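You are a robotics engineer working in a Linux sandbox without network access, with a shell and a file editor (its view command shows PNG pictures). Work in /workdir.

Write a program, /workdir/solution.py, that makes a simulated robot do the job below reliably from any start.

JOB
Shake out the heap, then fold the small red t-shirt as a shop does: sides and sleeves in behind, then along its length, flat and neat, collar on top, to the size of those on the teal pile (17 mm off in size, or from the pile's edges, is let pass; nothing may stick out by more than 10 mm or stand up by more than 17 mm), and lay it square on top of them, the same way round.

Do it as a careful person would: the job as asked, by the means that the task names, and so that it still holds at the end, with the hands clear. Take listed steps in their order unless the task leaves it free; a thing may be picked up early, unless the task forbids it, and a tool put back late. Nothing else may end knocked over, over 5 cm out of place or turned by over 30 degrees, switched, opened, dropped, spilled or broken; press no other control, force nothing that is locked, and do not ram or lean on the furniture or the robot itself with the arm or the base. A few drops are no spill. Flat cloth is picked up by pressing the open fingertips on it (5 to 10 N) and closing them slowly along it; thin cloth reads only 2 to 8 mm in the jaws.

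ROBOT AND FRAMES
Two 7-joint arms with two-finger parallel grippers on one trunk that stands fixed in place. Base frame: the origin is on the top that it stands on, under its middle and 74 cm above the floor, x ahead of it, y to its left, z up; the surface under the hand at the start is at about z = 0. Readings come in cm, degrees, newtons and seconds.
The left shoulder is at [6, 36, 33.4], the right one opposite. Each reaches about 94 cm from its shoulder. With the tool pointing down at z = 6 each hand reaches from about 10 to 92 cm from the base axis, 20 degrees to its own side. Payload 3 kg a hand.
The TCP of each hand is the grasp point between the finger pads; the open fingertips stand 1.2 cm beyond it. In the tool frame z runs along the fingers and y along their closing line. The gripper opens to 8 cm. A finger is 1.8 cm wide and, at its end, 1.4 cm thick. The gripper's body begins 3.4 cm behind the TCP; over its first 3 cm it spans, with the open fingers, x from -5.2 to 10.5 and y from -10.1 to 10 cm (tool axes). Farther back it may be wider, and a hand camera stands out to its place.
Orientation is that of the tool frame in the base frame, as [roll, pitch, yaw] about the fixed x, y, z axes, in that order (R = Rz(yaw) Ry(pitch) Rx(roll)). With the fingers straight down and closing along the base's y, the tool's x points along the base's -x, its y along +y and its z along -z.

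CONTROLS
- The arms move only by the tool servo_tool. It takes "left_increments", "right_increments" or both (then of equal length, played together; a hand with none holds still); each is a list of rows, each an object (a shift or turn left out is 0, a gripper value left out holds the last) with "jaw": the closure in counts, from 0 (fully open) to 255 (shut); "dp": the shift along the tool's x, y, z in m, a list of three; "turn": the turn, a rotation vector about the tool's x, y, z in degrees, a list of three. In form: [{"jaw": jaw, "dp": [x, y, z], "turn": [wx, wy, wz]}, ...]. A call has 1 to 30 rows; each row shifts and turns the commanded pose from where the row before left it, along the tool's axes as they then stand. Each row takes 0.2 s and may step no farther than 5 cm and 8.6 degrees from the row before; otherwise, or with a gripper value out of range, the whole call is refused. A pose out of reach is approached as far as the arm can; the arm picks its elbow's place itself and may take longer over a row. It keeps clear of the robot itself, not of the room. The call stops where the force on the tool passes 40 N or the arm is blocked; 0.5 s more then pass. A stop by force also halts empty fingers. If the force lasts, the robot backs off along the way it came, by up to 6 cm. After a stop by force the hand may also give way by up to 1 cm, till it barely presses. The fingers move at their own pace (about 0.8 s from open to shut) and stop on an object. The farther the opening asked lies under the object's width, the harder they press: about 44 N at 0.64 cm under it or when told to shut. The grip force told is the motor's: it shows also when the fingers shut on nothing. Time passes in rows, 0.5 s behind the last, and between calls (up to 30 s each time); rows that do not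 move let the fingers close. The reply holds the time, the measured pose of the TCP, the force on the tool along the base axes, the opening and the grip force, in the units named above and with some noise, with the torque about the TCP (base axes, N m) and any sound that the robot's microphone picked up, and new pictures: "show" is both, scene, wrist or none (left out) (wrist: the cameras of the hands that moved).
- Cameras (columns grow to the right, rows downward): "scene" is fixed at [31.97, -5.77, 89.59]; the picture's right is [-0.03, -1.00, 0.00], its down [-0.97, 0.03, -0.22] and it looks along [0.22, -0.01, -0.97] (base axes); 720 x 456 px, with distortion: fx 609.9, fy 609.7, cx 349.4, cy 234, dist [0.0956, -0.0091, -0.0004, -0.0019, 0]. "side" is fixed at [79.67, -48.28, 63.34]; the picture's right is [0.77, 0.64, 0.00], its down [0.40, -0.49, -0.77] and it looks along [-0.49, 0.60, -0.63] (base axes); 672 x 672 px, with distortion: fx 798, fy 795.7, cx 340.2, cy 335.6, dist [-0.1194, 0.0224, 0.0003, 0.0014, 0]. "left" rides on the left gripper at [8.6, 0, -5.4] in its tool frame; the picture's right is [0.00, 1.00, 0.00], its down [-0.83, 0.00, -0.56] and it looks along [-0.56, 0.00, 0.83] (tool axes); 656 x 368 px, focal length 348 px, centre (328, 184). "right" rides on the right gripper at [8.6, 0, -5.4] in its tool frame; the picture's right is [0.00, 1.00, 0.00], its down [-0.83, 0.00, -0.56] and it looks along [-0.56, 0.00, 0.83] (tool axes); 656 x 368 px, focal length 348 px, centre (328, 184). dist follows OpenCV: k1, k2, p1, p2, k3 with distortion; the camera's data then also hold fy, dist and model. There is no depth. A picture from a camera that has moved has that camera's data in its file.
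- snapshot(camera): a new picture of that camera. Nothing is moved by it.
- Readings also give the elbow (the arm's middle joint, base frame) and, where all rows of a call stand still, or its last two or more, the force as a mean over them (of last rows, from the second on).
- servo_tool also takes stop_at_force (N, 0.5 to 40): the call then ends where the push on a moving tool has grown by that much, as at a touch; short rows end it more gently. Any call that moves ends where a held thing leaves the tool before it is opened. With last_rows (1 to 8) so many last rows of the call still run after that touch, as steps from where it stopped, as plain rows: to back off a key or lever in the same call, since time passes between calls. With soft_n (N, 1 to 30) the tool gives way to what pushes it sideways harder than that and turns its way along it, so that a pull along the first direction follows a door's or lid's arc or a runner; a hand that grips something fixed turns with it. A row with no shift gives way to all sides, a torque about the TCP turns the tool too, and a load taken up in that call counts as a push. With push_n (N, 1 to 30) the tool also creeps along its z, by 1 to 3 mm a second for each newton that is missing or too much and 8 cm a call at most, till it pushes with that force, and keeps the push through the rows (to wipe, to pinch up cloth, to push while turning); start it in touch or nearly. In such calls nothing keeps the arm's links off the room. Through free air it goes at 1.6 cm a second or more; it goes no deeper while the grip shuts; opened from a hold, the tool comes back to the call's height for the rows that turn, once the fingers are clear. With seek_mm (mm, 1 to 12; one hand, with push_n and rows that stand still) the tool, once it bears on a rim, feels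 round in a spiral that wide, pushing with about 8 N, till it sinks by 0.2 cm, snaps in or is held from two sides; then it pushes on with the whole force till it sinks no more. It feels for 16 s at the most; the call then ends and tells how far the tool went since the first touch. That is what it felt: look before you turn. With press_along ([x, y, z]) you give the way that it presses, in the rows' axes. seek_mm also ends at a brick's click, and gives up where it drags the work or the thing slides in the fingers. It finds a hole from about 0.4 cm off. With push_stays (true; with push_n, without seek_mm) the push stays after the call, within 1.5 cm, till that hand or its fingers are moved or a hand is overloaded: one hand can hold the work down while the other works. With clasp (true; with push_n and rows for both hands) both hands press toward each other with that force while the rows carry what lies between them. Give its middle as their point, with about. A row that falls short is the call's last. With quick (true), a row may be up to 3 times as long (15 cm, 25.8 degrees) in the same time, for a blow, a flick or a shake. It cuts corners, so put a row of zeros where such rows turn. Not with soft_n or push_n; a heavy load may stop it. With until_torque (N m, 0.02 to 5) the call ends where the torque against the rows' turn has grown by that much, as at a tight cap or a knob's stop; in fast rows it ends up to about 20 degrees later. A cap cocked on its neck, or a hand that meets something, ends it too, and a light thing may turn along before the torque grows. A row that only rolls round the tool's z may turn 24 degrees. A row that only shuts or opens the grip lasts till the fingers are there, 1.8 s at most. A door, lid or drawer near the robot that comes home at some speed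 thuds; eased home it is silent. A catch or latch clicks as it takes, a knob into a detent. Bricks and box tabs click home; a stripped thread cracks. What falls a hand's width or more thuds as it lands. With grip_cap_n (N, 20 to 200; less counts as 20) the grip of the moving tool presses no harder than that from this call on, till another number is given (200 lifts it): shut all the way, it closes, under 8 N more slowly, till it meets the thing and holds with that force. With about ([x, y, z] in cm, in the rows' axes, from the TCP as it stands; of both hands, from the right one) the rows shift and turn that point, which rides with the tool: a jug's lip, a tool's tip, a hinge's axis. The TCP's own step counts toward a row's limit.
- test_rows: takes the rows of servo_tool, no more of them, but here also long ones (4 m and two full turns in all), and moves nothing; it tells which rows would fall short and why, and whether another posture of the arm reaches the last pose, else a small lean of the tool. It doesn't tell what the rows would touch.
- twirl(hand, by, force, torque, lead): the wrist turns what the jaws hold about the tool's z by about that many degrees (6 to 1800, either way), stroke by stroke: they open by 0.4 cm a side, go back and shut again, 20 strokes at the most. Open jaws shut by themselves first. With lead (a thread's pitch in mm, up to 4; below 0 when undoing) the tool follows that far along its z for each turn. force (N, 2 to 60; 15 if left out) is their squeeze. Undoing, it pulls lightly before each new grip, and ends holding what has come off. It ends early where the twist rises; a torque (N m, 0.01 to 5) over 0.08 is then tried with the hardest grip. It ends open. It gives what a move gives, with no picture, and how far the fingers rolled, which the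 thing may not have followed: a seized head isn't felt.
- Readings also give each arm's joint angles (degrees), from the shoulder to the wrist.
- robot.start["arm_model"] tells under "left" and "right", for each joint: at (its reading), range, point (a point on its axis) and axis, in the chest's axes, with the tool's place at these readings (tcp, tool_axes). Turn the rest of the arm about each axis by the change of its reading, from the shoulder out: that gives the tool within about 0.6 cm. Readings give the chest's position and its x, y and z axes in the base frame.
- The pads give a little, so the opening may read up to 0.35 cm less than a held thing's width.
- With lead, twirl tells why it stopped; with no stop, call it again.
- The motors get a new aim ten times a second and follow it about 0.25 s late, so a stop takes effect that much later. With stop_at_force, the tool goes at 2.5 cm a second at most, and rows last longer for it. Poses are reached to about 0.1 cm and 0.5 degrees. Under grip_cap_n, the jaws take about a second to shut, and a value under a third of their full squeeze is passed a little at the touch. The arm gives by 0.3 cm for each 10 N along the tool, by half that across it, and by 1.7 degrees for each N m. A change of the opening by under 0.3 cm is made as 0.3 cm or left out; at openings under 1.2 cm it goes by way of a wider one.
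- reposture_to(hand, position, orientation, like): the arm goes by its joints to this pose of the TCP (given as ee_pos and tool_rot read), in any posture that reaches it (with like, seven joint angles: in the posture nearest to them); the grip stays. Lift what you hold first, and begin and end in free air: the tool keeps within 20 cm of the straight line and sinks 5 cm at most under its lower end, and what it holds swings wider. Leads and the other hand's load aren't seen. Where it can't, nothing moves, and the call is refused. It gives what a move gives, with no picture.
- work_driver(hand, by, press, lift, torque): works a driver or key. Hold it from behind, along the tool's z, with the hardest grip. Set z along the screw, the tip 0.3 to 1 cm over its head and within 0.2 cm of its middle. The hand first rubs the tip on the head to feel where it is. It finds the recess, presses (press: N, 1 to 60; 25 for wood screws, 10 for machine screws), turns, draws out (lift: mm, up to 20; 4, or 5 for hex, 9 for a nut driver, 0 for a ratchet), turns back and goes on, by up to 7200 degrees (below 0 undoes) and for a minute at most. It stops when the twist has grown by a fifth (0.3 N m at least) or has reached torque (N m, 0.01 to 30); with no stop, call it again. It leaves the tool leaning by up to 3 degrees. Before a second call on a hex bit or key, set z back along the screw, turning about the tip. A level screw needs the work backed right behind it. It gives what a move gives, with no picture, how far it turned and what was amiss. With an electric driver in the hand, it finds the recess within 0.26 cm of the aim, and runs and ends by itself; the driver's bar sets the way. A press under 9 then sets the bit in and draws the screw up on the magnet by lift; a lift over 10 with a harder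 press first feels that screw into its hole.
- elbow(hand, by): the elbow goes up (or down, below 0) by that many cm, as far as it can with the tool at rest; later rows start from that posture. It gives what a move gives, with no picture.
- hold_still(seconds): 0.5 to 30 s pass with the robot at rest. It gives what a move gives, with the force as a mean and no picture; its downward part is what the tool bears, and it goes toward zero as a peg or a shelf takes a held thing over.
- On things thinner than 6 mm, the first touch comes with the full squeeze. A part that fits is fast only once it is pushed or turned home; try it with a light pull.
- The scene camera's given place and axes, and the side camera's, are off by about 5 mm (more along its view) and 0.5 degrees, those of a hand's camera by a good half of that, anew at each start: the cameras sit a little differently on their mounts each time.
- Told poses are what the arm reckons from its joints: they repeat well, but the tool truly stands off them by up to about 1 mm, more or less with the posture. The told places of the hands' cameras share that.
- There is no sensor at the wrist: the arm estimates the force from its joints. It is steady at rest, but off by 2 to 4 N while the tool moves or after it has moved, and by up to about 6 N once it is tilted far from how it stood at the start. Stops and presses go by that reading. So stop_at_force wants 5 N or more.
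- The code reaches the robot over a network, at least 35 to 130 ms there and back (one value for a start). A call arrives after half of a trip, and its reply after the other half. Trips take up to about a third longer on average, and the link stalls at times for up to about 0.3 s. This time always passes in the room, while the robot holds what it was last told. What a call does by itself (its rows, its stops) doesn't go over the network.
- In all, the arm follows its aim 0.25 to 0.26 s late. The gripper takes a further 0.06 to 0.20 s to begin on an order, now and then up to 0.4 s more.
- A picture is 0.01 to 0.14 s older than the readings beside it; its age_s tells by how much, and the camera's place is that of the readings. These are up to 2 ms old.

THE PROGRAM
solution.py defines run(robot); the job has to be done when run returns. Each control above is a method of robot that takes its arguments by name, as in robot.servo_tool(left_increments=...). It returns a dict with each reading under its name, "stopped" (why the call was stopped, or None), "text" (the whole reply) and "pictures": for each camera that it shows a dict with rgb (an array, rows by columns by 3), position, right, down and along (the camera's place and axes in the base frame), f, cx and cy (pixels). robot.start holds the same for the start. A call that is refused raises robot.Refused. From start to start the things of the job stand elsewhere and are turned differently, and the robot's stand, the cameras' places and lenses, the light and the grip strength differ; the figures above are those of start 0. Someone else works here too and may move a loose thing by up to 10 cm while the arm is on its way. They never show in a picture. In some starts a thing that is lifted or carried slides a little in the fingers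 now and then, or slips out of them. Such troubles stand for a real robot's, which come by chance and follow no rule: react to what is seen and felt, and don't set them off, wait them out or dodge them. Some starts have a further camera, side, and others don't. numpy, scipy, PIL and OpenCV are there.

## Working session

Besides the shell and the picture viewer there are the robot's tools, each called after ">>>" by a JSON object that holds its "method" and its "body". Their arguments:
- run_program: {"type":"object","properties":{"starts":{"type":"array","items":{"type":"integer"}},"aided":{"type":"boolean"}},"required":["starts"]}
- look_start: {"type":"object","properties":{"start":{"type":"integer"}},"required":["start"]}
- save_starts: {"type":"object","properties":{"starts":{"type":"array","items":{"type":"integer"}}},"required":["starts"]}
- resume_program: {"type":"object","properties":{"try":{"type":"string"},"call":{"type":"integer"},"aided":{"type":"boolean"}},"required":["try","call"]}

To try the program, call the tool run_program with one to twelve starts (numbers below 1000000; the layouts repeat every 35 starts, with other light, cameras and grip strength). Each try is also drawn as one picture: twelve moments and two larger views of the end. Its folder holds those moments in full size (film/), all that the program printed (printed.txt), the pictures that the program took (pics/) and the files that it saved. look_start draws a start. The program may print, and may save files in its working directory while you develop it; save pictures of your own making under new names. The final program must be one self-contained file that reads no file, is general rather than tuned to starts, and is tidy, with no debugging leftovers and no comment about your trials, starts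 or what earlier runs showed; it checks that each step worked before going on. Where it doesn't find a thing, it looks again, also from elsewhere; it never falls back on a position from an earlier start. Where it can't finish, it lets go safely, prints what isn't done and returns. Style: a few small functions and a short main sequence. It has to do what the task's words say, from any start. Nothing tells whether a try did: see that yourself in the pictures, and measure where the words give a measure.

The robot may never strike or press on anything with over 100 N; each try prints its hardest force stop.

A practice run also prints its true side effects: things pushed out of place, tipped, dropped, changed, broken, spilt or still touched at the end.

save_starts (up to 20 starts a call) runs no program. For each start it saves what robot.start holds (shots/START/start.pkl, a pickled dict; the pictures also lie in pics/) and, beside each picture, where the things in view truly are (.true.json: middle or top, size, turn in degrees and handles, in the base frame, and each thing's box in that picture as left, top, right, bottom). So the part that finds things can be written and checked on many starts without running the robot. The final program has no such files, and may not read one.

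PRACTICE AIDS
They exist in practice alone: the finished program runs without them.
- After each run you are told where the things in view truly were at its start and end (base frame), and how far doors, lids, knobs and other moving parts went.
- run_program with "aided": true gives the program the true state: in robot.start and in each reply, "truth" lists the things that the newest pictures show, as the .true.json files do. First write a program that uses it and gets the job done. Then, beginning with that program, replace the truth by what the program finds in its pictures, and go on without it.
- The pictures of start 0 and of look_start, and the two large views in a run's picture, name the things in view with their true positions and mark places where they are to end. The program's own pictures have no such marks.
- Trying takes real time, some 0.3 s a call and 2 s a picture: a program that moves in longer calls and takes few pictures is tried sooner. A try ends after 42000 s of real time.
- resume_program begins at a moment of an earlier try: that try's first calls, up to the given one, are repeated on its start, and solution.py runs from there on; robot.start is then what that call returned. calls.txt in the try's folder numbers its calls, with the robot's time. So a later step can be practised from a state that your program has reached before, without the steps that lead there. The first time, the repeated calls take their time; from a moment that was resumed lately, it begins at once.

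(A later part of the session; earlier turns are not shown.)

```bash
cd /workdir; cat src/d_seeing.py src/e_plans.py
```

```text
# ---------------------------------------------------------------- finding things

Box = namedtuple("Box", "frame width length")  # the frame's origin is the middle
Room = namedtuple("Room", "table free_depth air_depth pile_depth pile_top")
EMPTY_ROOM = Room(None, None, np.full(MAP_XY.shape[:2], 99.0), np.full(MAP_XY.shape[:2], -99.0), 0.0)
PILE_TOP = 4.2  # a tray and two folded shirts

# Half the outline of a flat t-shirt of this cut, from the hem's middle round to the neck.
HEM_CORNER, ARMPIT, CUFF_LOW, CUFF_HIGH, SHOULDER, NECK_SIDE, NECK = HALF_SHIRT = np.array(
    [(15.9, 0), (15.9, 23.8), (20, 24), (24.5, 31), (14, 39.1), (5.2, 42.5), (0, 41.5)])
MIRROR = np.array([-1, 1])
SHIRT = trace(np.vstack([HALF_SHIRT, HALF_SHIRT[::-1] * MIRROR, HEM_CORNER]))
BODY = SHIRT[(SHIRT[:, 1] < ARMPIT[1] - 2) | (np.abs(SHIRT[:, 0]) < SHOULDER[0] - 1)]


def survey(rig, room):
    """Pictures of the whole table from both hands."""
    pictures = []
    for tilt in (0, -23, -45):
        rig.jump(poses(np.array([[42, 20], [42, -20]]), 47, 0, np.array([tilt, 0])), room)
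        pictures += [rig.picture(hand) for hand in BOTH]
    return pictures


def opposite_views(rig, room, target, angle, distance, slant):
    """Two pictures of a point [x, y, z] by one hand, slanting in from opposite sides, best along the angle."""
    paths, bonus = [], []
    for hand in BOTH:
        for off in (0, 20, -20, 45, -45, 90):
            yaws = wrap(angle + off, middle_yaw(hand, target[:2]) - 90, 180) + np.array([0, 180])
            pose = poses(target, target[2] + distance * np.cos(np.radians(slant)), yaws, (slant - 26) * direction(yaws))
            pose[:, :2] -= distance * np.sin(np.radians(slant)) * direction(yaws)
            pose[:, :3] -= CAMERA_PLACE @ tool_axes(pose)
            paths.append((hand, one_hand(hand, pose, room)))
            bonus.append(min(margins(paths[-1][1], room).min(), 3) - abs(off) / 45 - 0.01 * norm(target - SHOULDERS[hand]))
    hand, path = paths[np.argmax(bonus)]
    pictures = []
    for station in sorted(eased(path, room)[0] if max(bonus) < -2 else path, key=lambda s: abs(s - rig.station())[hand, 3]):
        rig.jump(station, room)
        pictures.append(balanced(rig.picture(hand), room.table))
    return pictures


def box_round(mask, angle):
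    """The least rectangle round a mask, with its length nearest to the given angle."""
    points = MAP_XY[mask]
    frames = [Frame(np.zeros(2), angle + turn) for turn in np.arange(-45, 45, 0.5)]
    ends = np.array([np.percentile(frame.local(points[::3]), (0.5, 99.5), axis=0) for frame in frames])
    frame = frames[np.argmin(np.diff(ends, axis=1).prod(-1))]
    low, high = np.percentile(frame.local(points), (0.05, 99.95), axis=0)
    return Box(Frame(frame.at((low + high) / 2), frame.angle), *(high - low + CELL))


def patch_in(pictures, test, z, where):
    return largest(opened(agreed(pictures, test, z) & where, 0.6))


def aligned(pictures, test, z, where):
    """Two opposite views, each moved half way to the other, which cancels the camera's mounting error."""
    masks = [patch_in([picture], test, z, where).astype(np.float32) for picture in pictures]
    both = np.logical_and(*(sample(picture, MAP_XY, z)[1] for picture in pictures)) & where
    first, second = (np.where(both, 2 * mask - 1, 0).astype(np.float32) for mask in masks)
    match = cv2.matchTemplate(np.pad(first, 12), second * (depth_in(both) > 12 * CELL), cv2.TM_CCORR)
    shift = np.r_[CELL * (np.array(np.unravel_index(match.argmax(), match.shape)) - 12), 0]
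    return [dict(picture, position=picture["position"] + k * shift) for picture, k in zip(pictures, (-0.5, 0.5))]


def measure_pile(pictures, where):
    """The top shirt of the pile; its frame points to the collar, which is the end with the blunt corners."""
    mask = patch_in(pictures, is_teal, PILE_TOP, where)
    if not mask.any():
        raise Trouble("the pile is not in view")
    box = box_round(mask, 0)
    whole = patch_in(aligned(pictures, is_teal, PILE_TOP - 1, where), is_teal, PILE_TOP - 1, where)
    fills = []
    for angle in box.frame.angle + np.arange(0, 360, 90):
        end = box_round(whole, angle)
        strip = np.stack(np.meshgrid(np.linspace(-0.45, 0.45, 30) * end.width, end.length / 2 - np.linspace(0.2, 2.5, 12)), -1)
        fills.append((lookup(whole, end.frame.at(strip)).mean() + (end.width > end.length), angle, end))
    _, angle, end = min(fills)
    return Box(Frame(box.frame.origin, angle), end.width, end.length)


def room_round(table, pictures):
    """What is free on the table, given the pile on its tray and the robot's feet."""
    pile = patch_in(pictures, is_teal, 3.5, table)
    if pile.sum() * CELL ** 2 < 100:
        raise Trouble("the pile is not in view")
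    pile_depth = depth_in(largest(pile, convex=True)) + 1.2
    feet = (norm(MAP_XY[..., None, :] - COLUMNS[:, :2]) - COLUMNS[:, 2]).min(-1)
    air = np.maximum(depth_in(table) + 3, np.minimum(34 - np.abs(MAP_XY[..., 1]), 62 - MAP_XY[..., 0]))
    return Room(table, np.min([depth_in(table), -pile_depth - 2.5, feet - 2], 0), air, pile_depth, 5.0)


def red_patch(pictures, room, z=0.3):
    mask = patch_in(pictures, is_red, z, depth_in(room.table) > -0.5)
    if mask.sum() * CELL ** 2 < 80:
        raise Trouble("the red shirt is not in view")
    return mask


def corners_of(mask, reach):
    """The convex corners of a mask's outline, with how far the outline turns at each."""
    contour = max(cv2.findContours(mask.astype(np.uint8), cv2.RETR_EXTERNAL, cv2.CHAIN_APPROX_NONE)[0], key=len)
    points = MAP_XY[contour[:, 0, 1], contour[:, 0, 0]]
    points = trace(np.vstack([points, points[:1]]), 0.25)[:-1]
    count = int(reach / 0.25)
    turn = wrap(heading(np.roll(points, -count, 0) - points) - heading(points - np.roll(points, count, 0)))
    turn *= np.sign(turn.sum())
    peaks = (turn >= np.max([np.roll(turn, k) for k in range(-count, count + 1)], 0)) & (turn > 25)
    return points[peaks], turn[peaks]


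def far_tips(mask):
    """Pairs of tips that stick out of a crumpled shirt, the sharpest and farthest apart first."""
    tips, turn = corners_of(mask, 2.5)
    first, second = np.triu_indices(len(tips), 1)
    worth = norm(tips[first] - tips[second]) + 0.03 * np.minimum(turn[first], 90) + 0.03 * np.minimum(turn[second], 90)
    order = np.argsort(-worth)[:6]
    return np.stack([tips[first], tips[second]], 1)[order], worth[order]


def find_hem(mask):
    """The best match of two square corners a hem's width apart: its frame, its width and its misfit."""
    depth, (tips, _), found = depth_in(mask), corners_of(mask, 3), [(None, 0, np.inf)]
    for a in tips:
        for b in tips[np.abs(norm(tips - a) - 2 * HEM_CORNER[0] + 4) < 5.5]:
            frame, width = Frame((a + b) / 2, heading(a - b) - 90), norm(a - b)
            if lookup(depth, frame.at((0, 6))) > 0:
                rim = trace(np.array([(-1, 9), (-1, 0), (1, 0), (1, 9)]) * (width / 2, 1))
                misfit = [np.minimum(np.abs(lookup(depth, frame.at(line))), 3).mean() for line in (rim, SHIRT)]
                found.append((frame, width, misfit[0] + 0.2 * misfit[1] + 0.1 * abs(width - 2 * HEM_CORNER[0] + 2)))
    return min(found, key=lambda entry: entry[2])


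def fitted(mask, frame, outline):
    """The frame, near the given one, in which an outline best follows the mask's edge."""
    depth = depth_in(mask)

    def misfit(change):
        points = Frame(frame.origin + change[:2], frame.angle + 2 * change[2]).at(outline)
        return np.minimum(np.abs(lookup(depth, points)), 2).mean()

    best = minimize(misfit, np.zeros(3), method="Nelder-Mead", options=dict(initial_simplex=np.eye(4, 3) * 1.5, xatol=0.02))
    return Frame(frame.origin + best.x[:2], frame.angle + 2 * best.x[2])


def edge_of(mask, frame, start, way):
    """The last point of a mask on a line, in the frame's coordinates."""
    line = np.asarray(start, float) + np.arange(0, 45, 0.05)[:, None] * unit(way)
    return line[np.flatnonzero(np.r_[True, lookup(mask, frame.at(line))[1:]])[-1]]


def misfit_of(mask, frame, outline):
    """How far nine tenths of an outline lie from the mask's edge at the most."""
    return np.percentile(np.abs(lookup(depth_in(mask), frame.at(outline))), 90)


def centred(mask, frame, places):
    """The frame along the middle of a folded shirt, and the shirt's widths at the places v."""
    edges = np.array([[edge_of(mask, frame, (0, v), (side, 0))[0] for side in SIDES] for v in places])
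    slope, offset = np.polyfit(places, edges.mean(1), 1)
    return Frame(frame.at((offset, 0)), frame.angle + np.degrees(slope)), edges @ SIDES


def ends_of(mask, frame):
    """Where a mask begins and ends along the frame."""
    return np.percentile(frame.local(MAP_XY[mask])[:, 1], (0.05, 99.95))


def detail(picture, xy, z, fine, coarse):
    """The picture's fine pattern of light and dark on a grid of points."""
    brightness = np.log(sample(picture, xy, z)[0].sum(-1))
    return cv2.GaussianBlur(brightness, (0, 0), fine) - cv2.GaussianBlur(brightness, (0, 0), coarse)


def neckline_contrast(pictures, collar):
    """How clearly the deep arc of the front's neckline shows below the collar's tips."""
    step, scores = 0.06, []
    xy = collar.at(np.stack(np.meshgrid(np.arange(-7, 7, step), np.arange(-11, -2, step)), -1))
    u = np.arange(-4, 4, step)
    for picture in pictures:
        pattern = detail(picture, xy, 0.4, 1.5, 6)
        pattern = np.clip(pattern / pattern[:int(7 / step)].std(), -3, 3)
        scores.append(max(-pattern[((apex + 11 + bend * u ** 2) / step).astype(int), ((u + shift + 7) / step).astype(int)].mean()
                          for apex in np.arange(-7.6, -5, 0.1) for bend in (0.08, 0.1, 0.12, 0.14)
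                          for shift in np.arange(-1.5, 1.6, 0.25)))
    return np.mean(scores)


def relief(pictures, xy, heights):
    """For each point, the height at which two pictures match best; not a number where they match at none."""
    matches = []
    for z in heights:
        first, second = (detail(picture, xy, z, 0.8, 4) for picture in pictures)
        both, *each = (cv2.GaussianBlur(product, (0, 0), 5) for product in (first * second, first ** 2, second ** 2))
        matches.append(both / np.sqrt(each[0] * each[1] + 1e-12))
    return np.where(np.max(matches, 0) > 0.6, heights[np.argmax(matches, 0)], np.nan)


def close_look(rig, room, frame, middle, distance):
    """Two opposite pictures of the cloth that lies round [v, z] of the frame, and its mask."""
    v, z = middle
    pictures = opposite_views(rig, room, np.r_[frame.at((0, v)), z], frame.angle, distance, 18)
    pictures = aligned(pictures, is_red, z, room.table)
    return pictures, red_patch(pictures, room, z)


def look_at_pile(rig, room):
    middle, angle = MAP_XY[room.pile_depth > 0].mean(0), box_round(room.pile_depth > 0, 0).frame.angle
    return measure_pile(opposite_views(rig, room, np.r_[middle, PILE_TOP], angle + 45, 46, 25), norm(MAP_XY - middle) < 26)


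# ---------------------------------------------------------------- the paths of each step
# The functions take a frame, or many at once, and give both ways of sharing the work between the hands.

HEM_INSET = 1.6  # how far from its corners the hem is held
HEM_HALF = HEM_CORNER[0] - HEM_INSET
GRIP_HALF = 6.3  # how far from its middle the folded shirt is held
LAY_DROP, PUT_DROP, PUT_ON, TAPER = 2.5, 3.2, 0, (0, 1)
Lays = namedtuple("Lays", "frames merits")  # merits: for each way, for each frame


def either_way(a, b, a_z, b_z, angle):
    """Paths with the left hand on a, and on b; a lies to the left of b, seen along the angle."""
    return np.stack([facing_hands(a, b, a_z, b_z, wrap(angle)), facing_hands(b, a, b_z, a_z, wrap(angle + 180))])


def paired(frame, a, b, turn=0):
    """Paths through two lines of [u, v, z]; a lies to the left of b, seen along the frame after the turn."""
    return either_way(frame.at(a[:, :2]), frame.at(b[:, :2]), a[:, 2], b[:, 2], frame.angle + turn)


def abreast(frame, half, v, z):
    """Paths with the hands side by side, across the frame."""
    line = np.stack(np.broadcast_arrays(half, np.asarray(v, float), z), -1)
    return paired(frame, line, line * (-1, 1, 1))


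def pick_paths(frame, half=HEM_HALF, v=2.2):
    return abreast(frame, half, (v, v + 4, v + 10), (0, 18, 40))


def lay_paths(frame, half, length, height):
    """Slanting down and backward, so that the cloth trails out along the frame."""
    return abreast(frame, half, 2.2 + length * np.array([1, 0.66, 0.33, 0.07, 0]),
                   LAY_DROP + (height - LAY_DROP) * np.array([1, 0.66, 0.33, 0.04, 0]))


def arcs(grips, creases, way, arch, thickness, count):
    """For each grip, the line of [u, v, z] that carries it over its crease, and one point for the way out."""
    turn = np.linspace(0, np.pi, count)[:, None]
    reach = ((creases - grips) @ way)[:, None, None]
    lines = np.concatenate([grips[:, None] + way * reach * (1 - np.cos(turn)), thickness + arch * reach * np.sin(turn)], -1)
    return np.concatenate([lines, lines[:, -1:] + np.r_[4 * np.asarray(way), 5]], 1)


def side_fold_paths(frame, side, grips, width, thickness, count=9):
    """The first grip is at the sleeve, the second at the hem, where the crease runs farther in."""
    creases = side * np.array([[width / 2 + TAPER[0], 0], [width / 2 - TAPER[1], 0]])
    return paired(frame, *arcs(grips, creases, np.array([-side, 0]), 0.75, thickness, count), -90)


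def stroke_paths(frame, side, z):
    """One hand strokes a folded sleeve from its crease to its tip while the other waits over the hem."""
    sleeve = np.array([(7.5 * side, 32, 8), (7.5 * side, 32, z), (-7 * side, 31, z), (-7 * side, 31, 10)])
    return paired(frame, sleeve, np.array([(2 * side, 4, 10), (2 * side, 4, 10), (0, 4, 10), (0, 4, 10)]), -90)


def length_fold_paths(frame, grips, crease, count=9):
    return paired(frame, *arcs(grips, np.array([0, crease]), np.array([0, 1]), 0.6, 2.2, count))


def transfer_paths(fold, bite, length, pile):
    """Up from the packet's fold, and down on the pile the other way, which turns the packet over."""
    hang, target = length - bite, Frame(pile.frame.origin, pile.frame.angle + 180)
    return (abreast(fold, GRIP_HALF, bite + hang * np.array([0, 0.1, 0.5, 0.6]), (1, 5, 0.7 * hang, hang + 9)),
            abreast(target, GRIP_HALF, length / 2 - bite + PUT_ON - np.array([hang + 3, hang + 3, hang / 2 + 3, 3, 0]),
                    PILE_TOP + np.array([hang + 6, hang + 2, hang / 2 + 2, PUT_DROP + 0.6, PUT_DROP])))


def merits_of(paths, room):
    return eased(paths, room)[1]


def spare_room(frames, outline, room):
    return reduce(np.minimum, (lookup(room.free_depth, frames.at([point]))[..., 0] for point in outline))


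def frames_with_room(outline, room, most=600):
    """Frames spread over the table in which an outline lies on free wood and the hands come near its foot."""
    grid = np.stack(np.meshgrid(np.arange(10, 80, 2.5), np.arange(-60, 60, 2.5), np.arange(-180, 180, 10)), -1)
    grid = np.random.default_rng(0).permutation(grid.reshape(-1, 1, 3))
    spare = spare_room(Frame(grid[..., :2], grid[..., 2]), outline, room)
    grid = grid[spare >= min(1, np.sort(spare)[-150])]
    near = margins(abreast(Frame(grid[..., :2], grid[..., 2]), HEM_HALF, (2.2,), 0), room).max((0, 2))
    grid = grid[near >= min(-9, np.sort(near)[-50])][:most]
    return Frame(grid[..., :2], grid[..., 2])


def fold_merits(frames, pile, room):
    """How well the arms can fold a shirt that lies in these frames and take it to the pile."""
    crease = NECK_SIDE[1] - pile.length
    lift, put = transfer_paths(Frame(frames.at((0, crease)), frames.angle), 3, pile.length, pile)
    lift, put = merits_of(lift[..., ::3, :, :], room), merits_of(put, room)
    steps = [length_fold_paths(frames, np.array([(GRIP_HALF, 2.4), (-GRIP_HALF, 2.4)]), crease, 2)]
    for side in SIDES:
        steps.append(np.concatenate([side_fold_paths(frames, side, np.array([(18, 29), (13.7, 1.5)]) * (side, 1), pile.width, 1, 2),
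                                     stroke_paths(frames, side, 1.5)[..., 2:3, :, :]], -3))
    transfer = np.minimum(lift.T, put + max(1.5 - put.max(), 0)).max(-1)
    return np.min([transfer] + [merits_of(paths, room).max(0) for paths in steps], 0)


def lays_to_fold(pile, room):
    """Where the shirt can be laid flat by its hem and then be folded."""
    frames = frames_with_room(SHIRT[::3], room)
    spare = np.minimum(spare_room(frames, SHIRT, room) - 1, spare_room(frames, [(-15, 43), (15, 43), (0, 46)], room))
    merits = np.minimum(merits_of(lay_paths(frames, HEM_HALF, 45, 41), room), fold_merits(frames, pile, room))
    return Lays(frames, np.minimum(merits, spare) + 0.1 * np.minimum(spare, 6))


def lays_to_swap(room):
    """Where the hem can be put down so that each hand then reaches the other's corner."""
    outline = trace(np.array([(-16, 0), (16, 0), (18, 34), (-18, 34), (-16, 0)]), 4)
    frames = frames_with_room(outline, room, 1200)
    lay, pick = (merits_of(paths, room) for paths in (lay_paths(frames, HEM_HALF, 30, 34), pick_paths(frames)))
    return Lays(frames, np.minimum(np.minimum(lay, pick[::-1]), spare_room(frames, outline, room)))


def lays_to_spread(room):
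    """Where the shirt can be laid by its sleeves so that both hands then reach its hem."""
    outline = trace(np.array([(-21, 0), (21, 0), (15, 12), (15, 40), (-15, 40), (-15, 12), (-21, 0)]), 4)
    frames = frames_with_room(outline, room)
    hem = merits_of(pick_paths(Frame(frames.at((0, 28)), frames.angle + 180)), room).max(0)
    spare = spare_room(frames, outline, room)
    return Lays(frames, np.minimum(np.minimum(merits_of(lay_paths(frames, 22, 42, 32), room), hem), spare)
                + 0.1 * np.minimum(spare, 6))


def best_lay(lays, way):
    index = lays.merits[way].argmax()
    return Frame(lays.frames.origin[index, 0], lays.frames.angle[index, 0]), lays.merits[way, index]
```

```bash
cd /workdir; cat src/f_hands.py src/g_steps.py dev/exp.py dev/devlog.py dev/v.py dev/h.py dev/e16.py
```

```text
# ---------------------------------------------------------------- handling cloth

def pinch(rig, room, station, opening, toward, top=0.0, clear=1.0):
    """Press the open fingertips on the cloth and close them along it, so that they meet at the station.

    While they close, the hands shift by half the opening times `toward`: one finger then stands still.
    """
    start = moved(station, -opening / 2 * toward, top + clear)
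    above, apart = moved(start, z=start[:, 2] + 15), start[:, :2] - start[::-1, :2]
    above[:, :2] += np.clip(30 - norm(apart), 0, 4)[:, None] * unit(apart)
    rig.jump(eased(above[None], room)[0][0], room)
    rig.go(moved(start, z=start[:, 2] + 3), start, opening=opening)
    waits = int(2 + 2.5 * clear)
    shut = np.r_[np.zeros(waits), np.linspace(0, 1, 7)[1:], 1, 1]
    here = rig.station()
    rig.play([moved(here, k * opening / 2 * toward) for k in shut], BOTH,
             {row: opening * (1 - shut[row]) for row in range(waits, waits + 6)}, push_n=7)
    if rig.now["stopped"] or not rig.holds():
        raise Missed("the fingers did not get hold of the cloth")


def let_go(rig, way, sweep, opening=2.4):
    """Open the fingers the way that the cloth is to fall, sweep on to lay its edge over, and rise."""
    here = rig.station()
    steps = [(k * opening / 2, 0) for k in (0.33, 0.67, 1)]
    steps += [(opening / 2 + k * sweep, z) for k, z in ((0.3, 0), (0.65, 0), (1, 0.2), (1.3, 1.5), (1.3, 5), (1.3, 8))]
    rig.play([moved(here, shift * way, here[:, 2] + z) for shift, z in steps], BOTH,
             {row: opening * (row + 1) / 3 for row in range(3)})


def shake_and_lay(rig, room, frame, way, widest, length, height):
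    """Pull the hanging shirt taut between the hands, shake it, and lay it down along the frame."""
    half = min(norm(np.diff(rig.station()[:, :2], axis=0))[0] / 2, widest - 1)
    spots = [abreast(frame, np.array([half, widest, widest, widest]), v + np.array([0, 0, -5, 5]), 47)[way]
             for v in length * np.array([0.9, 0.65, 0.4])]
    slack, taut = best_of(spots, room, (0.4, 0.2, 0))[:2]
    rig.travel(slack, room, 47)
    rig.raise_elbows()
    rig.go(taut, step=0.5, stop_at_force=5)
    rig.check_hold()
    here = rig.station()
    flick = np.r_[5 * direction(frame.angle), 2, 0, 0, 0]
    half = norm(np.diff(here[:, :2], axis=0))[0] / 2 - (0.5 if rig.now["stopped"] else 0.1)
    here[:, :2] = here[:, :2].mean(0) + half * unit(here[:, :2] - here[:, :2].mean(0))
    rig.play([here + k * flick for k in (0, 1, -1, 1, -1, 0, 0, 0)], quick=True)
    rig.check_hold()
    rig.go(eased(lay_paths(frame, half, length, height)[way], room)[0], step=3.5)
    rig.check_hold()
    let_go(rig, -direction(frame.angle), 0, LAY_OPEN)


LAY_OPEN = 4


def spread_by_tips(rig, room, mask, lays):
    """Take the shirt by two far tips, which lets its hem fall free."""
    paths, bonus = [], []
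    for (a, b), worth in zip(*far_tips(mask)):
        paths += list(pick_paths(Frame((a + b) / 2, heading(a - b) - 90), norm(a - b) / 2 - 1.6, 0))
        bonus += [2 * worth] * 2
    path = best_of(paths, room, np.array(bonus))
    pinch(rig, room, path[0], 3.5, np.array([0.1, 0]), clear=3)
    rig.go(path[1:])
    way = lays.merits.max(1).argmax()
    shake_and_lay(rig, room, best_lay(lays, way)[0], way, 24, 42, 32)


def lay_by_hem(rig, room, path, hem, frame, way, length, height):
    pinch(rig, room, path[0], 3.2, direction(hem.angle))
    rig.go(path[1:])
    shake_and_lay(rig, room, frame, way, HEM_HALF + 0.5, length, height)


def fold_over(rig, room, path, way, opening):
    """Pinch the cloth at the start of a path, carry it over and lay it down."""
    pinch(rig, room, path[0], opening, way)
    rig.go(path[1:-1], step=1.6)
    rig.check_hold()
    let_go(rig, way, 2)


# ---------------------------------------------------------------- the steps of the job

Plans = namedtuple("Plans", "spread swap fold")


def next_hem_lay(picks, face_down, plans):
    """The way to pick the hem, and the lays and the way to put it down; changing the way turns the shirt over."""
    def merit(pick, lays, way):
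        return min(picks[pick], lays.merits[way].max())

    direct = [(pick, plans.fold, way) for pick in BOTH for way in BOTH if face_down in (None, pick == way)]
    best = max(direct, key=lambda option: merit(*option))
    swap = max([(pick, plans.swap, way) for pick in BOTH for way in BOTH], key=lambda option: merit(*option))
    return best if merit(*best) > min(merit(*swap), plans.fold.merits.max(), 1.5) - 0.5 else swap


def lies_face_down(rig, room, frame, mask):
    collar = Frame(frame.at((0, ends_of(mask, frame)[1])), frame.angle)
    pictures = opposite_views(rig, room, np.r_[collar.at((0, -5)), 0], frame.angle, 32, 15)
    contrast = neckline_contrast(pictures, collar)
    note("neck", pictures, frame=tuple(collar), value=contrast)
    return facing_hook(frame, contrast < 1.2)


def shake_out(rig, room, plans):
    """Shake the shirt and lay it until it lies flat and face down where it can be folded; returns its frame."""
    face_down = None
    for _ in range(9):
        pictures = [balanced(picture, room.table) for picture in survey(rig, room)]
        mask = red_patch(pictures, room)
        hem, width, misfit = find_hem(mask)
        note("survey", pictures, mask=mask, value=(misfit, width))
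        if misfit > 2:
            spread_by_tips(rig, room, mask, plans.spread)
            face_down = None
            continue
        paths, picks = eased(pick_paths(hem, width / 2 - HEM_INSET), room)
        pick, lays, way = next_hem_lay(picks, face_down, plans)
        frame = best_lay(lays, way)[0]
        note("hem", None, value=(picks, pick, lays is plans.fold, way, frame))
        lay_by_hem(rig, room, paths[pick], hem, frame, way, *((45, 41) if lays is plans.fold else (30, 34)))
        if face_down is not None:
            face_down = face_down == (pick == way)
        if lays is plans.fold:
            pictures, mask = close_look(rig, room, frame, (21, 0.3), 60)
            frame = fitted(mask, frame, BODY)
            note("flat", pictures, mask=mask, frame=tuple(frame), value=misfit_of(mask, frame, BODY))
            if misfit_of(mask, frame, BODY) < 1.3:
                face_down = lies_face_down(rig, room, frame, mask)
                if face_down:
                    return frame, mask
    raise Trouble("the shirt does not come to lie flat")


def fold_side(rig, room, frame, mask, side, width, bite):
    """Fold one side and its sleeve in over the back, and stroke the sleeve flat."""
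    uv = frame.local(MAP_XY[mask])
    cuff = uv[np.argmax(uv @ (side, 0.15))]
    hem = edge_of(mask, frame, (side * 12, 10), (0, -1))[1]
    corner = edge_of(mask, frame, (0, hem + 2.5), (side, 0))
    grips = np.array([cuff - (side * (bite + 0.4), 0), corner - (side * bite, 1.1)])
    below = 0.5 * (side < 0)  # the second sleeve comes to lie on the first
    paths = [np.concatenate(pair) for pair in zip(side_fold_paths(frame, side, grips, width, 1.2 + below),
                                                  stroke_paths(frame, side, 1.3 + below))]
    path = best_of(paths, room)
    fold_over(rig, room, path[:-4], direction(frame.angle - 90 * side), bite + 1)
    rig.go(path[-4], opening=0)
    rig.go(path[-3:], step=1.3)


def fold_sides(rig, room, frame, mask, pile):
    for side in SIDES:
        fold_side(rig, room, frame, mask, side, pile.width, 2.2)
        pictures, mask = close_look(rig, room, frame, (21, 0.5), 60)
        edges = np.array([edge_of(mask, frame, (0, v), (side, 0))[0] for v in (4, 12, 20, 28, 36)])
        note("side", pictures, mask=mask, frame=tuple(frame), value=edges)
        require(np.abs(side * edges - pile.width / 2).max() < 2.5, "a side is not folded in straight")
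    return mask


def fold_length(rig, room, frame, mask, pile, bite=2.4):
    """Fold the hem up to the collar; returns the frame of the fold and the packet's length."""
    frame, widths = centred(mask, frame, np.arange(4, 38, 3))
    grips = np.array([edge_of(mask, frame, (side * GRIP_HALF, 10), (0, -1)) + (0, bite) for side in SIDES])
    crease = ends_of(mask, frame)[1] - pile.length
    path = best_of(length_fold_paths(frame, grips, crease - CREASE), room)
    fold_over(rig, room, path, direction(frame.angle), bite + 1.2)
    pictures, mask = close_look(rig, room, frame, (crease + pile.length / 2, 1.2), 42)
    frame, widths = centred(mask, frame, crease + np.linspace(0.15, 0.75, 7) * pile.length)
    start, end = ends_of(mask, frame)
    note("length", pictures, mask=mask, frame=tuple(frame), value=(widths, start - crease, end - start))
    require(max(abs(widths.max() - pile.width), abs(end - start - pile.length)) < 2.5, "the packet has the wrong size")
    return Frame(frame.at((0, start)), frame.angle), end - start


CREASE = 1.3


def stack(rig, room, fold, length, pile, bite=3.0):
    """Take the packet by its fold and lay it on the pile, collar up."""
    (lift, lifting), (put, putting) = (eased(paths, room) for paths in transfer_paths(fold, bite, length, pile))
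    way = np.minimum(lifting, putting).argmax()
    pinch(rig, room, lift[way, 0], bite + 1.5, direction(fold.angle), 1, 1.5)
    rig.go(lift[way, 1:], step=2.5)
    rig.travel(put[way, 0], room, length + 6, step=3)
    rig.check_hold()
    rig.go(put[way, 1:], step=1.6)
    rig.check_hold()
    let_go(rig, -direction(pile.frame.angle), 0, 3)


def check_stack(rig, room, pile):
    pictures, mask = close_look(rig, room, pile.frame, (0, PILE_TOP + 1.2), 42)
    ends = np.percentile(pile.frame.local(MAP_XY[mask]), (0.05, 99.95), axis=0)
    note("pile", pictures, mask=mask, frame=tuple(pile.frame), value=(ends - np.outer((-0.5, 0.5), pile[1:])).ravel())


def do_job(rig):
    pictures = survey(rig, EMPTY_ROOM)
    table = find_table(pictures)
    room = room_round(table, [balanced(picture, table) for picture in pictures])
    pile = look_at_pile(rig, room)
    plans = Plans(lays_to_spread(room), lays_to_swap(room), lays_to_fold(pile, room))
    plans = plan_hook(room, pile, plans)
    frame, mask = shake_out(rig, room, plans)
    mask = fold_sides(rig, room, frame, mask, pile)
    fold, length = fold_length(rig, room, frame, mask, pile)
    pile = look_at_pile(rig, room)
    stack(rig, room, fold, length, pile)
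    check_stack(rig, room, pile)
    return room, pile
RIG = None
def note(tag, pictures, value=None, **kw):
    if pictures: save(RIG, tag, pictures, value=value, **kw)
    log('NOTE', tag, RIG.robot.n, value)
def truth_down(frame):
    c = frame.local(np.array(RIG.robot.things['red']['own_corners'])[:, :2]); return bool(c[0, 0] < c[1, 0])
def facing_hook(frame, said):
    log('FACING', said, truth_down(frame)); return truth_down(frame)
def plan_hook(room, pile, plans):
    pickle.dump(dict(room=tuple(room), pile=(tuple(pile.frame), pile.width, pile.length)), open('room.pkl', 'wb'))
    log('PILE', pile); log('PLAN', *[(best_lay(l, w)[0].origin, float(best_lay(l, w)[0].angle), round(float(best_lay(l, w)[1]), 1)) for l in plans for w in (0, 1)]); return plans
def experiment(rig):
    global RIG, LAY_DROP, PUT_DROP, TAPER, LAY_OPEN
    RIG = rig; k = claim()
    LAY_DROP = (0.8, 2.5, 4)[k % 3]; TAPER = ((0, 0.6), (0.1, 1.2), (0.1, 1.8))[k // 3 % 3]; PUT_DROP = (3.0, 3.8)[k % 2]
    log('PARAMS', LAY_DROP, TAPER, PUT_DROP); print(LAY_DROP, TAPER, PUT_DROP, end='; ')
    room, pile = do_job(rig)
    save(rig, 'slant', opposite_views(rig, room, np.r_[pile.frame.origin, PILE_TOP], pile.frame.angle + 90, 34, 55), frame=tuple(pile.frame))
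    print('done', rig.robot.n)


# ---- dev
import pickle, time
LOG = open('log.txt', 'w')
def log(*a): print(*a, file=LOG, flush=True)
np.set_printoptions(precision=2, suppress=True, linewidth=200)
class Spy:
    def __init__(s, robot): s.r = robot; s.start = robot.start; s.n = 0; s.truth = robot.start.get('truth') or []; s.Refused = robot.Refused; s.clock = 0; s.saved = 0; s.things = {}
    def __getattr__(s, name):
        def call(**kw):
            t = time.time(); r = getattr(s.r, name)(**kw); s.n += 1
            for x in r.get('truth') or []:
                if 'red' in x['name']: s.things['red'] = x
            if 'clock' in r:
                g = Rig(s); g.now = r; s.clock = r['clock']
                log(f"#{s.n} real {time.time()-t:.0f} clk {r['clock']}", *[f"{h[0]} {g.pose(i).round(1).tolist()} F{r[h+'_force']} g{r[h+'_finger_gap']}" for i, h in enumerate(NAMES)],
                    str(r['stopped'])[:60], [k for k in kw if 'incr' not in k], len(kw.get('left_increments') or kw.get('right_increments') or []), name[:5],
                    'J', *[np.rint(r[h + '_joint angles']).astype(int).tolist() for h in NAMES], 'E', *[np.rint(r[h + '_elbow']).astype(int).tolist() for h in NAMES])
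            return r
        return call
def small(p): return dict(p, rgb=p['rgb'].astype(np.float16) if p['rgb'].dtype != np.uint8 else p['rgb'])
def save(rig, tag, pictures, **kw):
    s = rig.robot
    pickle.dump(dict(kw, tag=tag, n=s.n, clock=s.clock, truth=s.things.get('red'), pictures=[small(p) for p in pictures]), open(f'look{s.saved:02d}.pkl', 'wb')); s.saved += 1
    log('LOOK', s.saved - 1, tag, 'call', s.n, s.things.get('red'))
import os
def claim():
    for k in range(1000):
        try: os.mkdir(f'/workdir/dev/claims/{k}'); return k
        except FileExistsError: pass
def restore(run, look):
    r = pickle.load(open(f'/workdir/runs/{run}/room.pkl', 'rb')); pickle.dump(r, open('room.pkl', 'wb'))
    d = pickle.load(open(f'/workdir/runs/{run}/look{look:02d}.pkl', 'rb'))
    return Room(*r['room']), Box(Frame(*r['pile'][0]), *r['pile'][1:]), Frame(*d['frame']), d.get('mask')
def which(rig, table):
    """the entry of table {(run, call): ...} whose logged pose equals the present one"""
    import re
    best = []
    for (run, call) in table:
        lines = [l for l in open(f'/workdir/runs/{run}/log.txt') if l.startswith('#') and int(l.split()[0][1:]) <= call]
        p = np.array([eval(x) for x in re.findall(r' [lr] (\[[^\]]*\])', lines[-1])])
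        best.append((np.abs(p - rig.station())[:, :3].sum(), run, call))
    log('WHICH', sorted(best)); return min(best)[1:]
def looker(rig, room):
    def look(tag, frame, v, distance=55, z=0.3):
        pictures, mask = close_look(rig, room, frame, v, distance, z); save(rig, tag, pictures, mask=mask, frame=tuple(frame))
        t = rig.robot.things.get('red') or {}; print(tag, rig.robot.n, t.get('lies_open'), t.get('top_z'), end='; '); return mask
    return look
def run(robot):
    rig = Rig(Spy(robot))
    try: experiment(rig)
    except Trouble as e: print('TROUBLE', rig.robot.n, e); log('TROUBLE', e, rig.now['text'])
"""v.py RUN starts... [--tags a,b] : top views of saved looks in the shirt's frame"""
import pickle, sys, glob, cv2, numpy as np
exec(''.join(open(f).read() for f in sorted(glob.glob('/workdir/src/[a-z]_*.py'))))
np.set_printoptions(precision=1,suppress=True,linewidth=200)
def load(f):
    d=pickle.load(open(f,'rb'))
    for p in d['pictures']: p['rgb']=p['rgb'].astype(np.float32)
    return d
def top(d,S=7,u=(-28,28),v=(-8,46),z=0.3,which=None,mark=True):
    fr=Frame(*d['frame']) if 'frame' in d else Frame(MAP_XY[d['mask']].mean(0)-(19,0),0)
    uv=np.stack(np.meshgrid(np.arange(u[1],u[0],-1/S),np.arange(v[1],v[0],-1/S)),-1); xy=fr.at(uv)
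    im=np.zeros(xy.shape[:2]+(3,)); w=np.zeros(xy.shape[:2])-1e9
    for i,p in enumerate(d['pictures']):
        if which is not None and i!=which: continue
        c,seen=sample(p,xy,z); q=np.where(seen,-norm(xy-p['position'][:2])*(len(d['pictures'])>2)-i*0.01,-1e8); m=q>w; im[m]=c[m]; w[m]=q[m]
    im=np.clip(im*np.array([215,200,170]),0,255).astype(np.uint8)[:,:,::-1].copy()
    px=lambda q:(int((u[1]-q[0])*S),int((v[1]-q[1])*S))
    t=d['truth']
    if t and mark:
        for i,c in enumerate(t['own_corners']+[t['neck']]):
            cv2.circle(im,px(fr.local(np.array(c[:2]))),3,[(255,0,0),(255,255,0),(0,255,0),(0,255,255),(255,255,255)][i],-1)
    return im
def sheet(ims,n,out='/workdir/viz/a.jpg'):
    ims=ims+[ims[0]*0]*(-len(ims)%n)
    cv2.imwrite(out,np.vstack([np.hstack(ims[i:i+n]) for i in range(0,len(ims),n)]),[1,88])
if __name__=='__main__':
    a=[x for x in sys.argv[1:] if '=' not in x]; o=dict(x.split('=') for x in sys.argv[1:] if '=' in x)
    ims=[]
    for s in a[1:]:
        for f in sorted(glob.glob(f'/workdir/runs/{a[0]}_start{s}/look*.pkl')):
            d=load(f)
            if 'tags' in o and not any(d['tag'].startswith(t) for t in o['tags'].split(',')): continue
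            im=top(d,float(o.get('S',7)),eval(o.get('u','(-28,28)')),eval(o.get('v','(-8,46)')),float(o.get('z',0.3)),mark='nomark' not in o)
            cv2.putText(im,f"{s}/{f[-6:-4]} {d['tag']} {d['truth'] and d['truth']['lies_open']}",(3,14),0,0.5,(0,0,0),1); ims.append(im)
    sheet(ims,int(o.get('n',4)))
"""h.py RUN start/look ... : stereo height maps"""
exec(open('/workdir/dev/v.py').read().split("if __name__")[0])
def relief(pictures,xy,heights,win=9):
    sc=[]
    for z in heights:
        g=[]
        for p in pictures:
            c,seen=sample(p,xy,z); a=np.log(c.sum(-1)); a=cv2.GaussianBlur(a,(0,0),0.8)-cv2.GaussianBlur(a,(0,0),4); g.append(a)
        B=lambda x:cv2.GaussianBlur(x,(0,0),win/2)
        sc.append(B(g[0]*g[1])/np.sqrt(B(g[0]**2)*B(g[1]**2)+1e-10))
    sc=np.array(sc); return heights[sc.argmax(0)],sc.max(0)
def hmap(d,S,u,v,z0,z1=5):
    fr=Frame(*d['frame']); uv=np.stack(np.meshgrid(np.arange(u[1],u[0],-1/S),np.arange(v[1],v[0],-1/S)),-1)
    h,q=relief(d['pictures'][:2],fr.at(uv),np.arange(z0-1.5,z0+z1,0.08))
    im=cv2.applyColorMap(np.clip((h-z0+0.5)/5*255,0,255).astype(np.uint8),cv2.COLORMAP_TURBO); im[q<0.4]=128
    for y in range(14,h.shape[0],28):
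        for x in range(4,h.shape[1]-20,34):
            if q[y,x+10]>0.4: cv2.putText(im,'%.1f'%(h[y,x+10]-z0),(x,y+4),0,0.35,(0,0,0),1)
    return im
if __name__=='__main__':
    a=[x for x in sys.argv[1:] if '=' not in x]; o=dict(x.split('=') for x in sys.argv[1:] if '=' in x); ims=[]
    for s in a[1:]:
        st,k=s.split('/'); d=load(f'/workdir/runs/{a[0]}_start{st}/look{int(k):02d}.pkl'); u,v=eval(o.get('u','(-14,14)')),eval(o.get('v','(-6,24)')); z0=float(o.get('z',0))
        ims+=[top(d,12,u,v,z0+1,0,False),hmap(d,12,u,v,z0)]
    sheet(ims,int(o.get('n',4)))
def side_grips(mask, frame, side, bite=2.2, cuff_v=None):
    uv = frame.local(MAP_XY[mask]); cuff = uv[np.argmax(side * uv[:, 0] + 0.15 * uv[:, 1])]
    if cuff_v: cuff = edge_of(mask, frame, (0, cuff_v), (side, 0))
    hem_v = edge_of(mask, frame, (side * 12, 10), (0, -1))[1] + 1.3
    grips = np.array([edge_of(mask, frame, (0, hem_v + 1), (side, 0)) - (side * bite, 1), cuff - (side * 2.6, 0)]); log('GRIPS', grips)
    return grips
def wipe(rig, room, a, b, z, hand=None):
    """one hand, shut, from a to b"""
    xy = a + np.array([0, 0.5, 1])[:, None] * (b - a); paths = []; hands = []
    for h in BOTH:
        for turn in (0, 180):
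            paths.append(one_hand(h, poses(xy, z, wrap(heading(b - a) + turn, middle_yaw(h, xy[1]))), room)); hands.append(h)
    paths, merits = eased(np.array(paths), room); k = merits.argmax(); log('WIPE', merits)
    hover(rig, room, paths[k, 0], 0)
    end = paths[k, -1].copy(); end[hands[k], 2] += 8
    rig.go(paths[k, 1:], end, hands=(hands[k],), step=1.2)
def finish(rig, room, pile, look, frame, mask, P):
    top = 4.2
    L = frame.local(MAP_XY[mask])[:, 1].max()
    ends = np.array([edge_of(mask, frame, (side * 6.5, 10), (0, -1)) for side in SIDES]); log('ENDS', ends, L)
    fold_over(rig, room, Frame(frame.at((0, L - 22)), frame.angle), frame.at(ends + (0, 2.4)), 3.6, 0.6, -1.0, P['lz'])
    mask = look('length', frame, 31, 42, 0.8)
    box = box_round(mask, frame.angle); log('BOX', box); f = box.frame
    print('packet', rig.robot.n, round(box.width, 1), round(box.length, 1), end='; ')
    ends = np.array([edge_of(mask, f, (side * 6.5, 0), (0, -1)) for side in SIDES]); v = ends[:, 1].mean() + P['tbite']; hang = box.length / 2 - v
    target = Frame(pile.frame.origin, pile.frame.angle + 180)
    lift = abreast(f, 6.5, v + hang * np.array([0, 0.1, 0.5, 0.9, 1]), np.array([1, 4, 0.6 * hang, hang, hang + 9]))
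    put = abreast(target, 6.5, -v - np.array([hang + 3, hang + 3, hang / 2 + 3, 3, 0]), top + np.array([hang + 5, hang + 1, hang / 2 + 1, 2.6, 1.6]))
    (lift, m1), (put, m2) = eased(lift, room), eased(put, room); way = np.minimum(m1, m2).argmax(); log('TRANSFER', m1, m2)
    pinch(rig, room, lift[way, 0], P['tbite'] + 1.5, direction(f.angle), 1.0, 1.5); rig.check_hold(BOTH)
    rig.go(lift[way, 1:], step=2.5); rig.check_hold(BOTH)
    rig.travel(put[way, 0], room, hang + 9, step=3); rig.go(put[way, 1:], step=1.6); rig.check_hold(BOTH)
    let_go(rig, direction(target.angle), 0.5, 4)
    look('pile', target, 0, 42, top + 0.6)
    save(rig, 'slant', opposite_views(rig, room, np.r_[target.origin, top], target.angle + 45, 36, 50), frame=tuple(target))
def experiment(rig):
    run, call = which(rig, [('012_start11', 43), ('012_start0', 43), ('012_start1', 42)])
    room, pile, frame, mask = restore(run, 1); look = looker(rig, room)
    frame = fitted(mask, frame, BODY); log('FRAME', frame)
    for k, side in enumerate(SIDES):
        fold_over(rig, room, Frame(frame.at((side * 9.2, 0)), frame.angle - 90 * side), frame.at(side_grips(mask, frame, side)), 3.2, 0.75, 0.4, 1.2 + 0.4 * k)
        look(f'side{side}', frame, 30, 42)
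        wipe(rig, room, frame.at((side * 7.5, 32)), frame.at((-side * 7, 31)), 1.3 + 0.6 * k)
        mask = look(f'wipe{side}', frame, 21, 60)
    finish(rig, room, pile, look, frame, mask, dict(lz=2.2, tbite=3))
```

```bash
cd /workdir; ls runs | tail -14; for s in 0 1 3 4 5 7 16 18 24 25 29 30; do echo "== $s"; grep -E '^(NOTE|PILE|FACING|PARAMS|TROUBLE)' runs/017_start$s/printed.txt | cut -c1-170; done
```

```text
015_start11
016_start11
017_start0
017_start1
017_start16
017_start18
017_start24
017_start25
017_start29
017_start3
017_start30
017_start4
017_start5
017_start7
== 0
== 1
== 3
== 4
== 5
== 7
== 16
== 18
== 24
== 25
== 29
== 30
```

```bash
cd /workdir; ls runs/017_start1; for s in 0 1 3 4 5 7 16 18 24 25 29 30; do echo "== $s"; grep -E '^(NOTE|FACING|PARAMS)' runs/017_start$s/log.txt | sed -e 's/np.float64//g; s/np.float32//g; s/array//g; s/Frame(origin=//; s/\([0-9]\.[0-9][0-9]\)[0-9]*/\1/g' | cut -c1-130; done
```

```text
calls.txt
film
film.png
log.txt
look00.pkl
look01.pkl
look02.pkl
look03.pkl
look04.pkl
look05.pkl
look06.pkl
look07.pkl
look08.pkl
pics
printed.txt
room.pkl
solution.py
== 0
PARAMS 0.8 (0, 0.6) 3.0
NOTE survey 29 ((2.95), (24.34))
NOTE survey 53 ((1.08), (30.24))
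NOTE hem 53 (([ 1.62, -2.57]), 0, True, 0, ([22.5,  0. ]), angle=(-40.0)))
NOTE flat 70 0.33
NOTE neck 75 0.51
FACING True True
NOTE side 89 [8.8  8.95 8.6  8.3  8.35]
NOTE side 103 [-9.25 -8.9  -7.7  -6.45 -5.75]
== 1
PARAMS 0.8 (0, 0.6) 3.8
NOTE survey 29 ((2.85), (22.36))
NOTE survey 52 ((1.15), (29.90))
NOTE hem 52 (([  4.  , -10.08]), 0, True, 0, ([25.,  0.]), angle=(-30.0)))
NOTE flat 68 0.49
NOTE neck 72 0.59
FACING True True
NOTE side 86 [8.8  9.3  8.85 8.55 8.25]
NOTE side 100 [-8.9  -8.7  -8.75 -8.35 -8.15]
NOTE length 112 (([18.15, 18.25, 17.8 , 17.6 , 17.55, 17.15, 16.75]), (-0.45), (22.26))
NOTE pile 130 [-1.02 -0.76  0.88  0.3 ]
== 3
PARAMS 4 (0, 0.6) 3.8
NOTE survey 29 ((2.74), (23.71))
NOTE survey 53 ((1.04), (28.90))
NOTE hem 53 (([2.1, 2.4]), 0, True, 0, ([32.5, 25. ]), angle=(-80.0)))
NOTE flat 69 0.73
NOTE neck 74 1.88
FACING False False
NOTE survey 86 ((0.48), (30.62))
NOTE hem 86 (([ 1.37, -6.16]), 0, True, 1, ([37.5, 25. ]), angle=(-90.0)))
== 4
PARAMS 2.5 (0, 0.6) 3.8
== 5
PARAMS 4 (0.1, 1.8) 3.0
NOTE survey 29 ((2.57), (23.20))
NOTE survey 52 ((1.02), (31.19))
NOTE hem 52 (([-11.07,   3.93]), 1, True, 0, ([22.5, -2.5]), angle=(-40.0)))
NOTE flat 68 0.49
NOTE neck 72 0.60
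FACING True True
NOTE side 86 [7.45 8.1  8.7  8.9  9.3 ]
== 7
PARAMS 4 (0, 0.6) 3.0
NOTE survey 29 ((2.88), (24.29))
NOTE survey 52 ((0.87), (30.90))
NOTE hem 52 (([-5.3 ,  2.34]), 1, True, 0, ([17.5,  0. ]), angle=(-20.0)))
NOTE flat 68 0.86
NOTE neck 72 0.56
FACING True True
NOTE side 86 [7.75 7.75 7.55 6.9  6.9 ]
NOTE side 100 [-8.  -8.  -7.8 -6.9 -6.5]
== 16
PARAMS 2.5 (0, 0.6) 3.0
NOTE survey 29 ((3.13), (24.34))
NOTE survey 52 ((0.95), (30.30))
NOTE hem 52 (([-11.5 ,   2.17]), 1, True, 0, ([ 30. , -22.5]), angle=(20.0)))
NOTE flat 68 0.43
NOTE neck 72 2.07
FACING False False
NOTE survey 84 ((0.66), (30.15))
NOTE hem 84 (([ 1.15, -9.2 ]), 0, False, 0, ([ 35., -10.]), angle=(-70.0)))
== 18
PARAMS 4 (0.1, 1.2) 3.8
NOTE survey 29 ((3.09), (24.23))
NOTE survey 52 ((0.97), (29.34))
NOTE hem 52 (([-13.16,   1.97]), 1, True, 0, ([ 30. , -22.5]), angle=(20.0)))
NOTE flat 68 0.53
NOTE neck 72 0.51
FACING True True
NOTE side 86 [5.65 5.55 5.   4.2  3.25]
== 24
PARAMS 2.5 (0.1, 1.8) 3.8
NOTE survey 29 ((2.92), (24.78))
NOTE survey 52 ((0.90), (29.44))
NOTE hem 52 (([-6.74,  2.82]), 1, True, 0, ([22.5,  0. ]), angle=(-40.0)))
NOTE flat 68 0.46
NOTE neck 72 0.51
FACING True True
NOTE side 86 [7.6  8.4  9.25 9.2  9.75]
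== 25
PARAMS 0.8 (0.1, 1.8) 3.0
NOTE survey 29 ((2.91), (24.66))
NOTE survey 53 ((1.16), (30.13))
NOTE hem 53 (([ 2.12, -7.03]), 0, True, 0, ([17.5,  0. ]), angle=(-30.0)))
NOTE flat 70 0.43
NOTE neck 74 0.51
FACING True True
NOTE side 88 [7.85 6.75 4.8  1.9  0.4 ]
== 29
PARAMS 2.5 (0.1, 1.2) 3.0
NOTE survey 29 ((2.99), (24.13))
NOTE survey 52 ((1.31), (31.40))
NOTE hem 52 (([ 4.  , -7.42]), 0, True, 0, ([ 25. , -22.5]), angle=(50.0)))
NOTE flat 68 0.46
NOTE neck 72 0.61
FACING True True
NOTE side 86 [6.85 6.95 6.9  6.5  6.45]
== 30
PARAMS 0.8 (0.1, 1.2) 3.8
NOTE survey 29 ((2.93), (24.55))
NOTE survey 52 ((1.11), (30.71))
NOTE hem 52 (([ 3.03, -8.11]), 0, True, 0, ([20. , -2.5]), angle=(-40.0)))
NOTE flat 69 0.3
NOTE neck 73 0.66
FACING True True
NOTE side 87 [7.75 8.5  8.55 8.8  8.9 ]
NOTE side 101 [-9.1  -7.8  -5.75 -3.45 -1.25]
```

```bash
cd /workdir; python dev/v.py 017 0 7 30 18 25 29 tags=flat,side S=5.5 n=5
```

```text
(no output)
```

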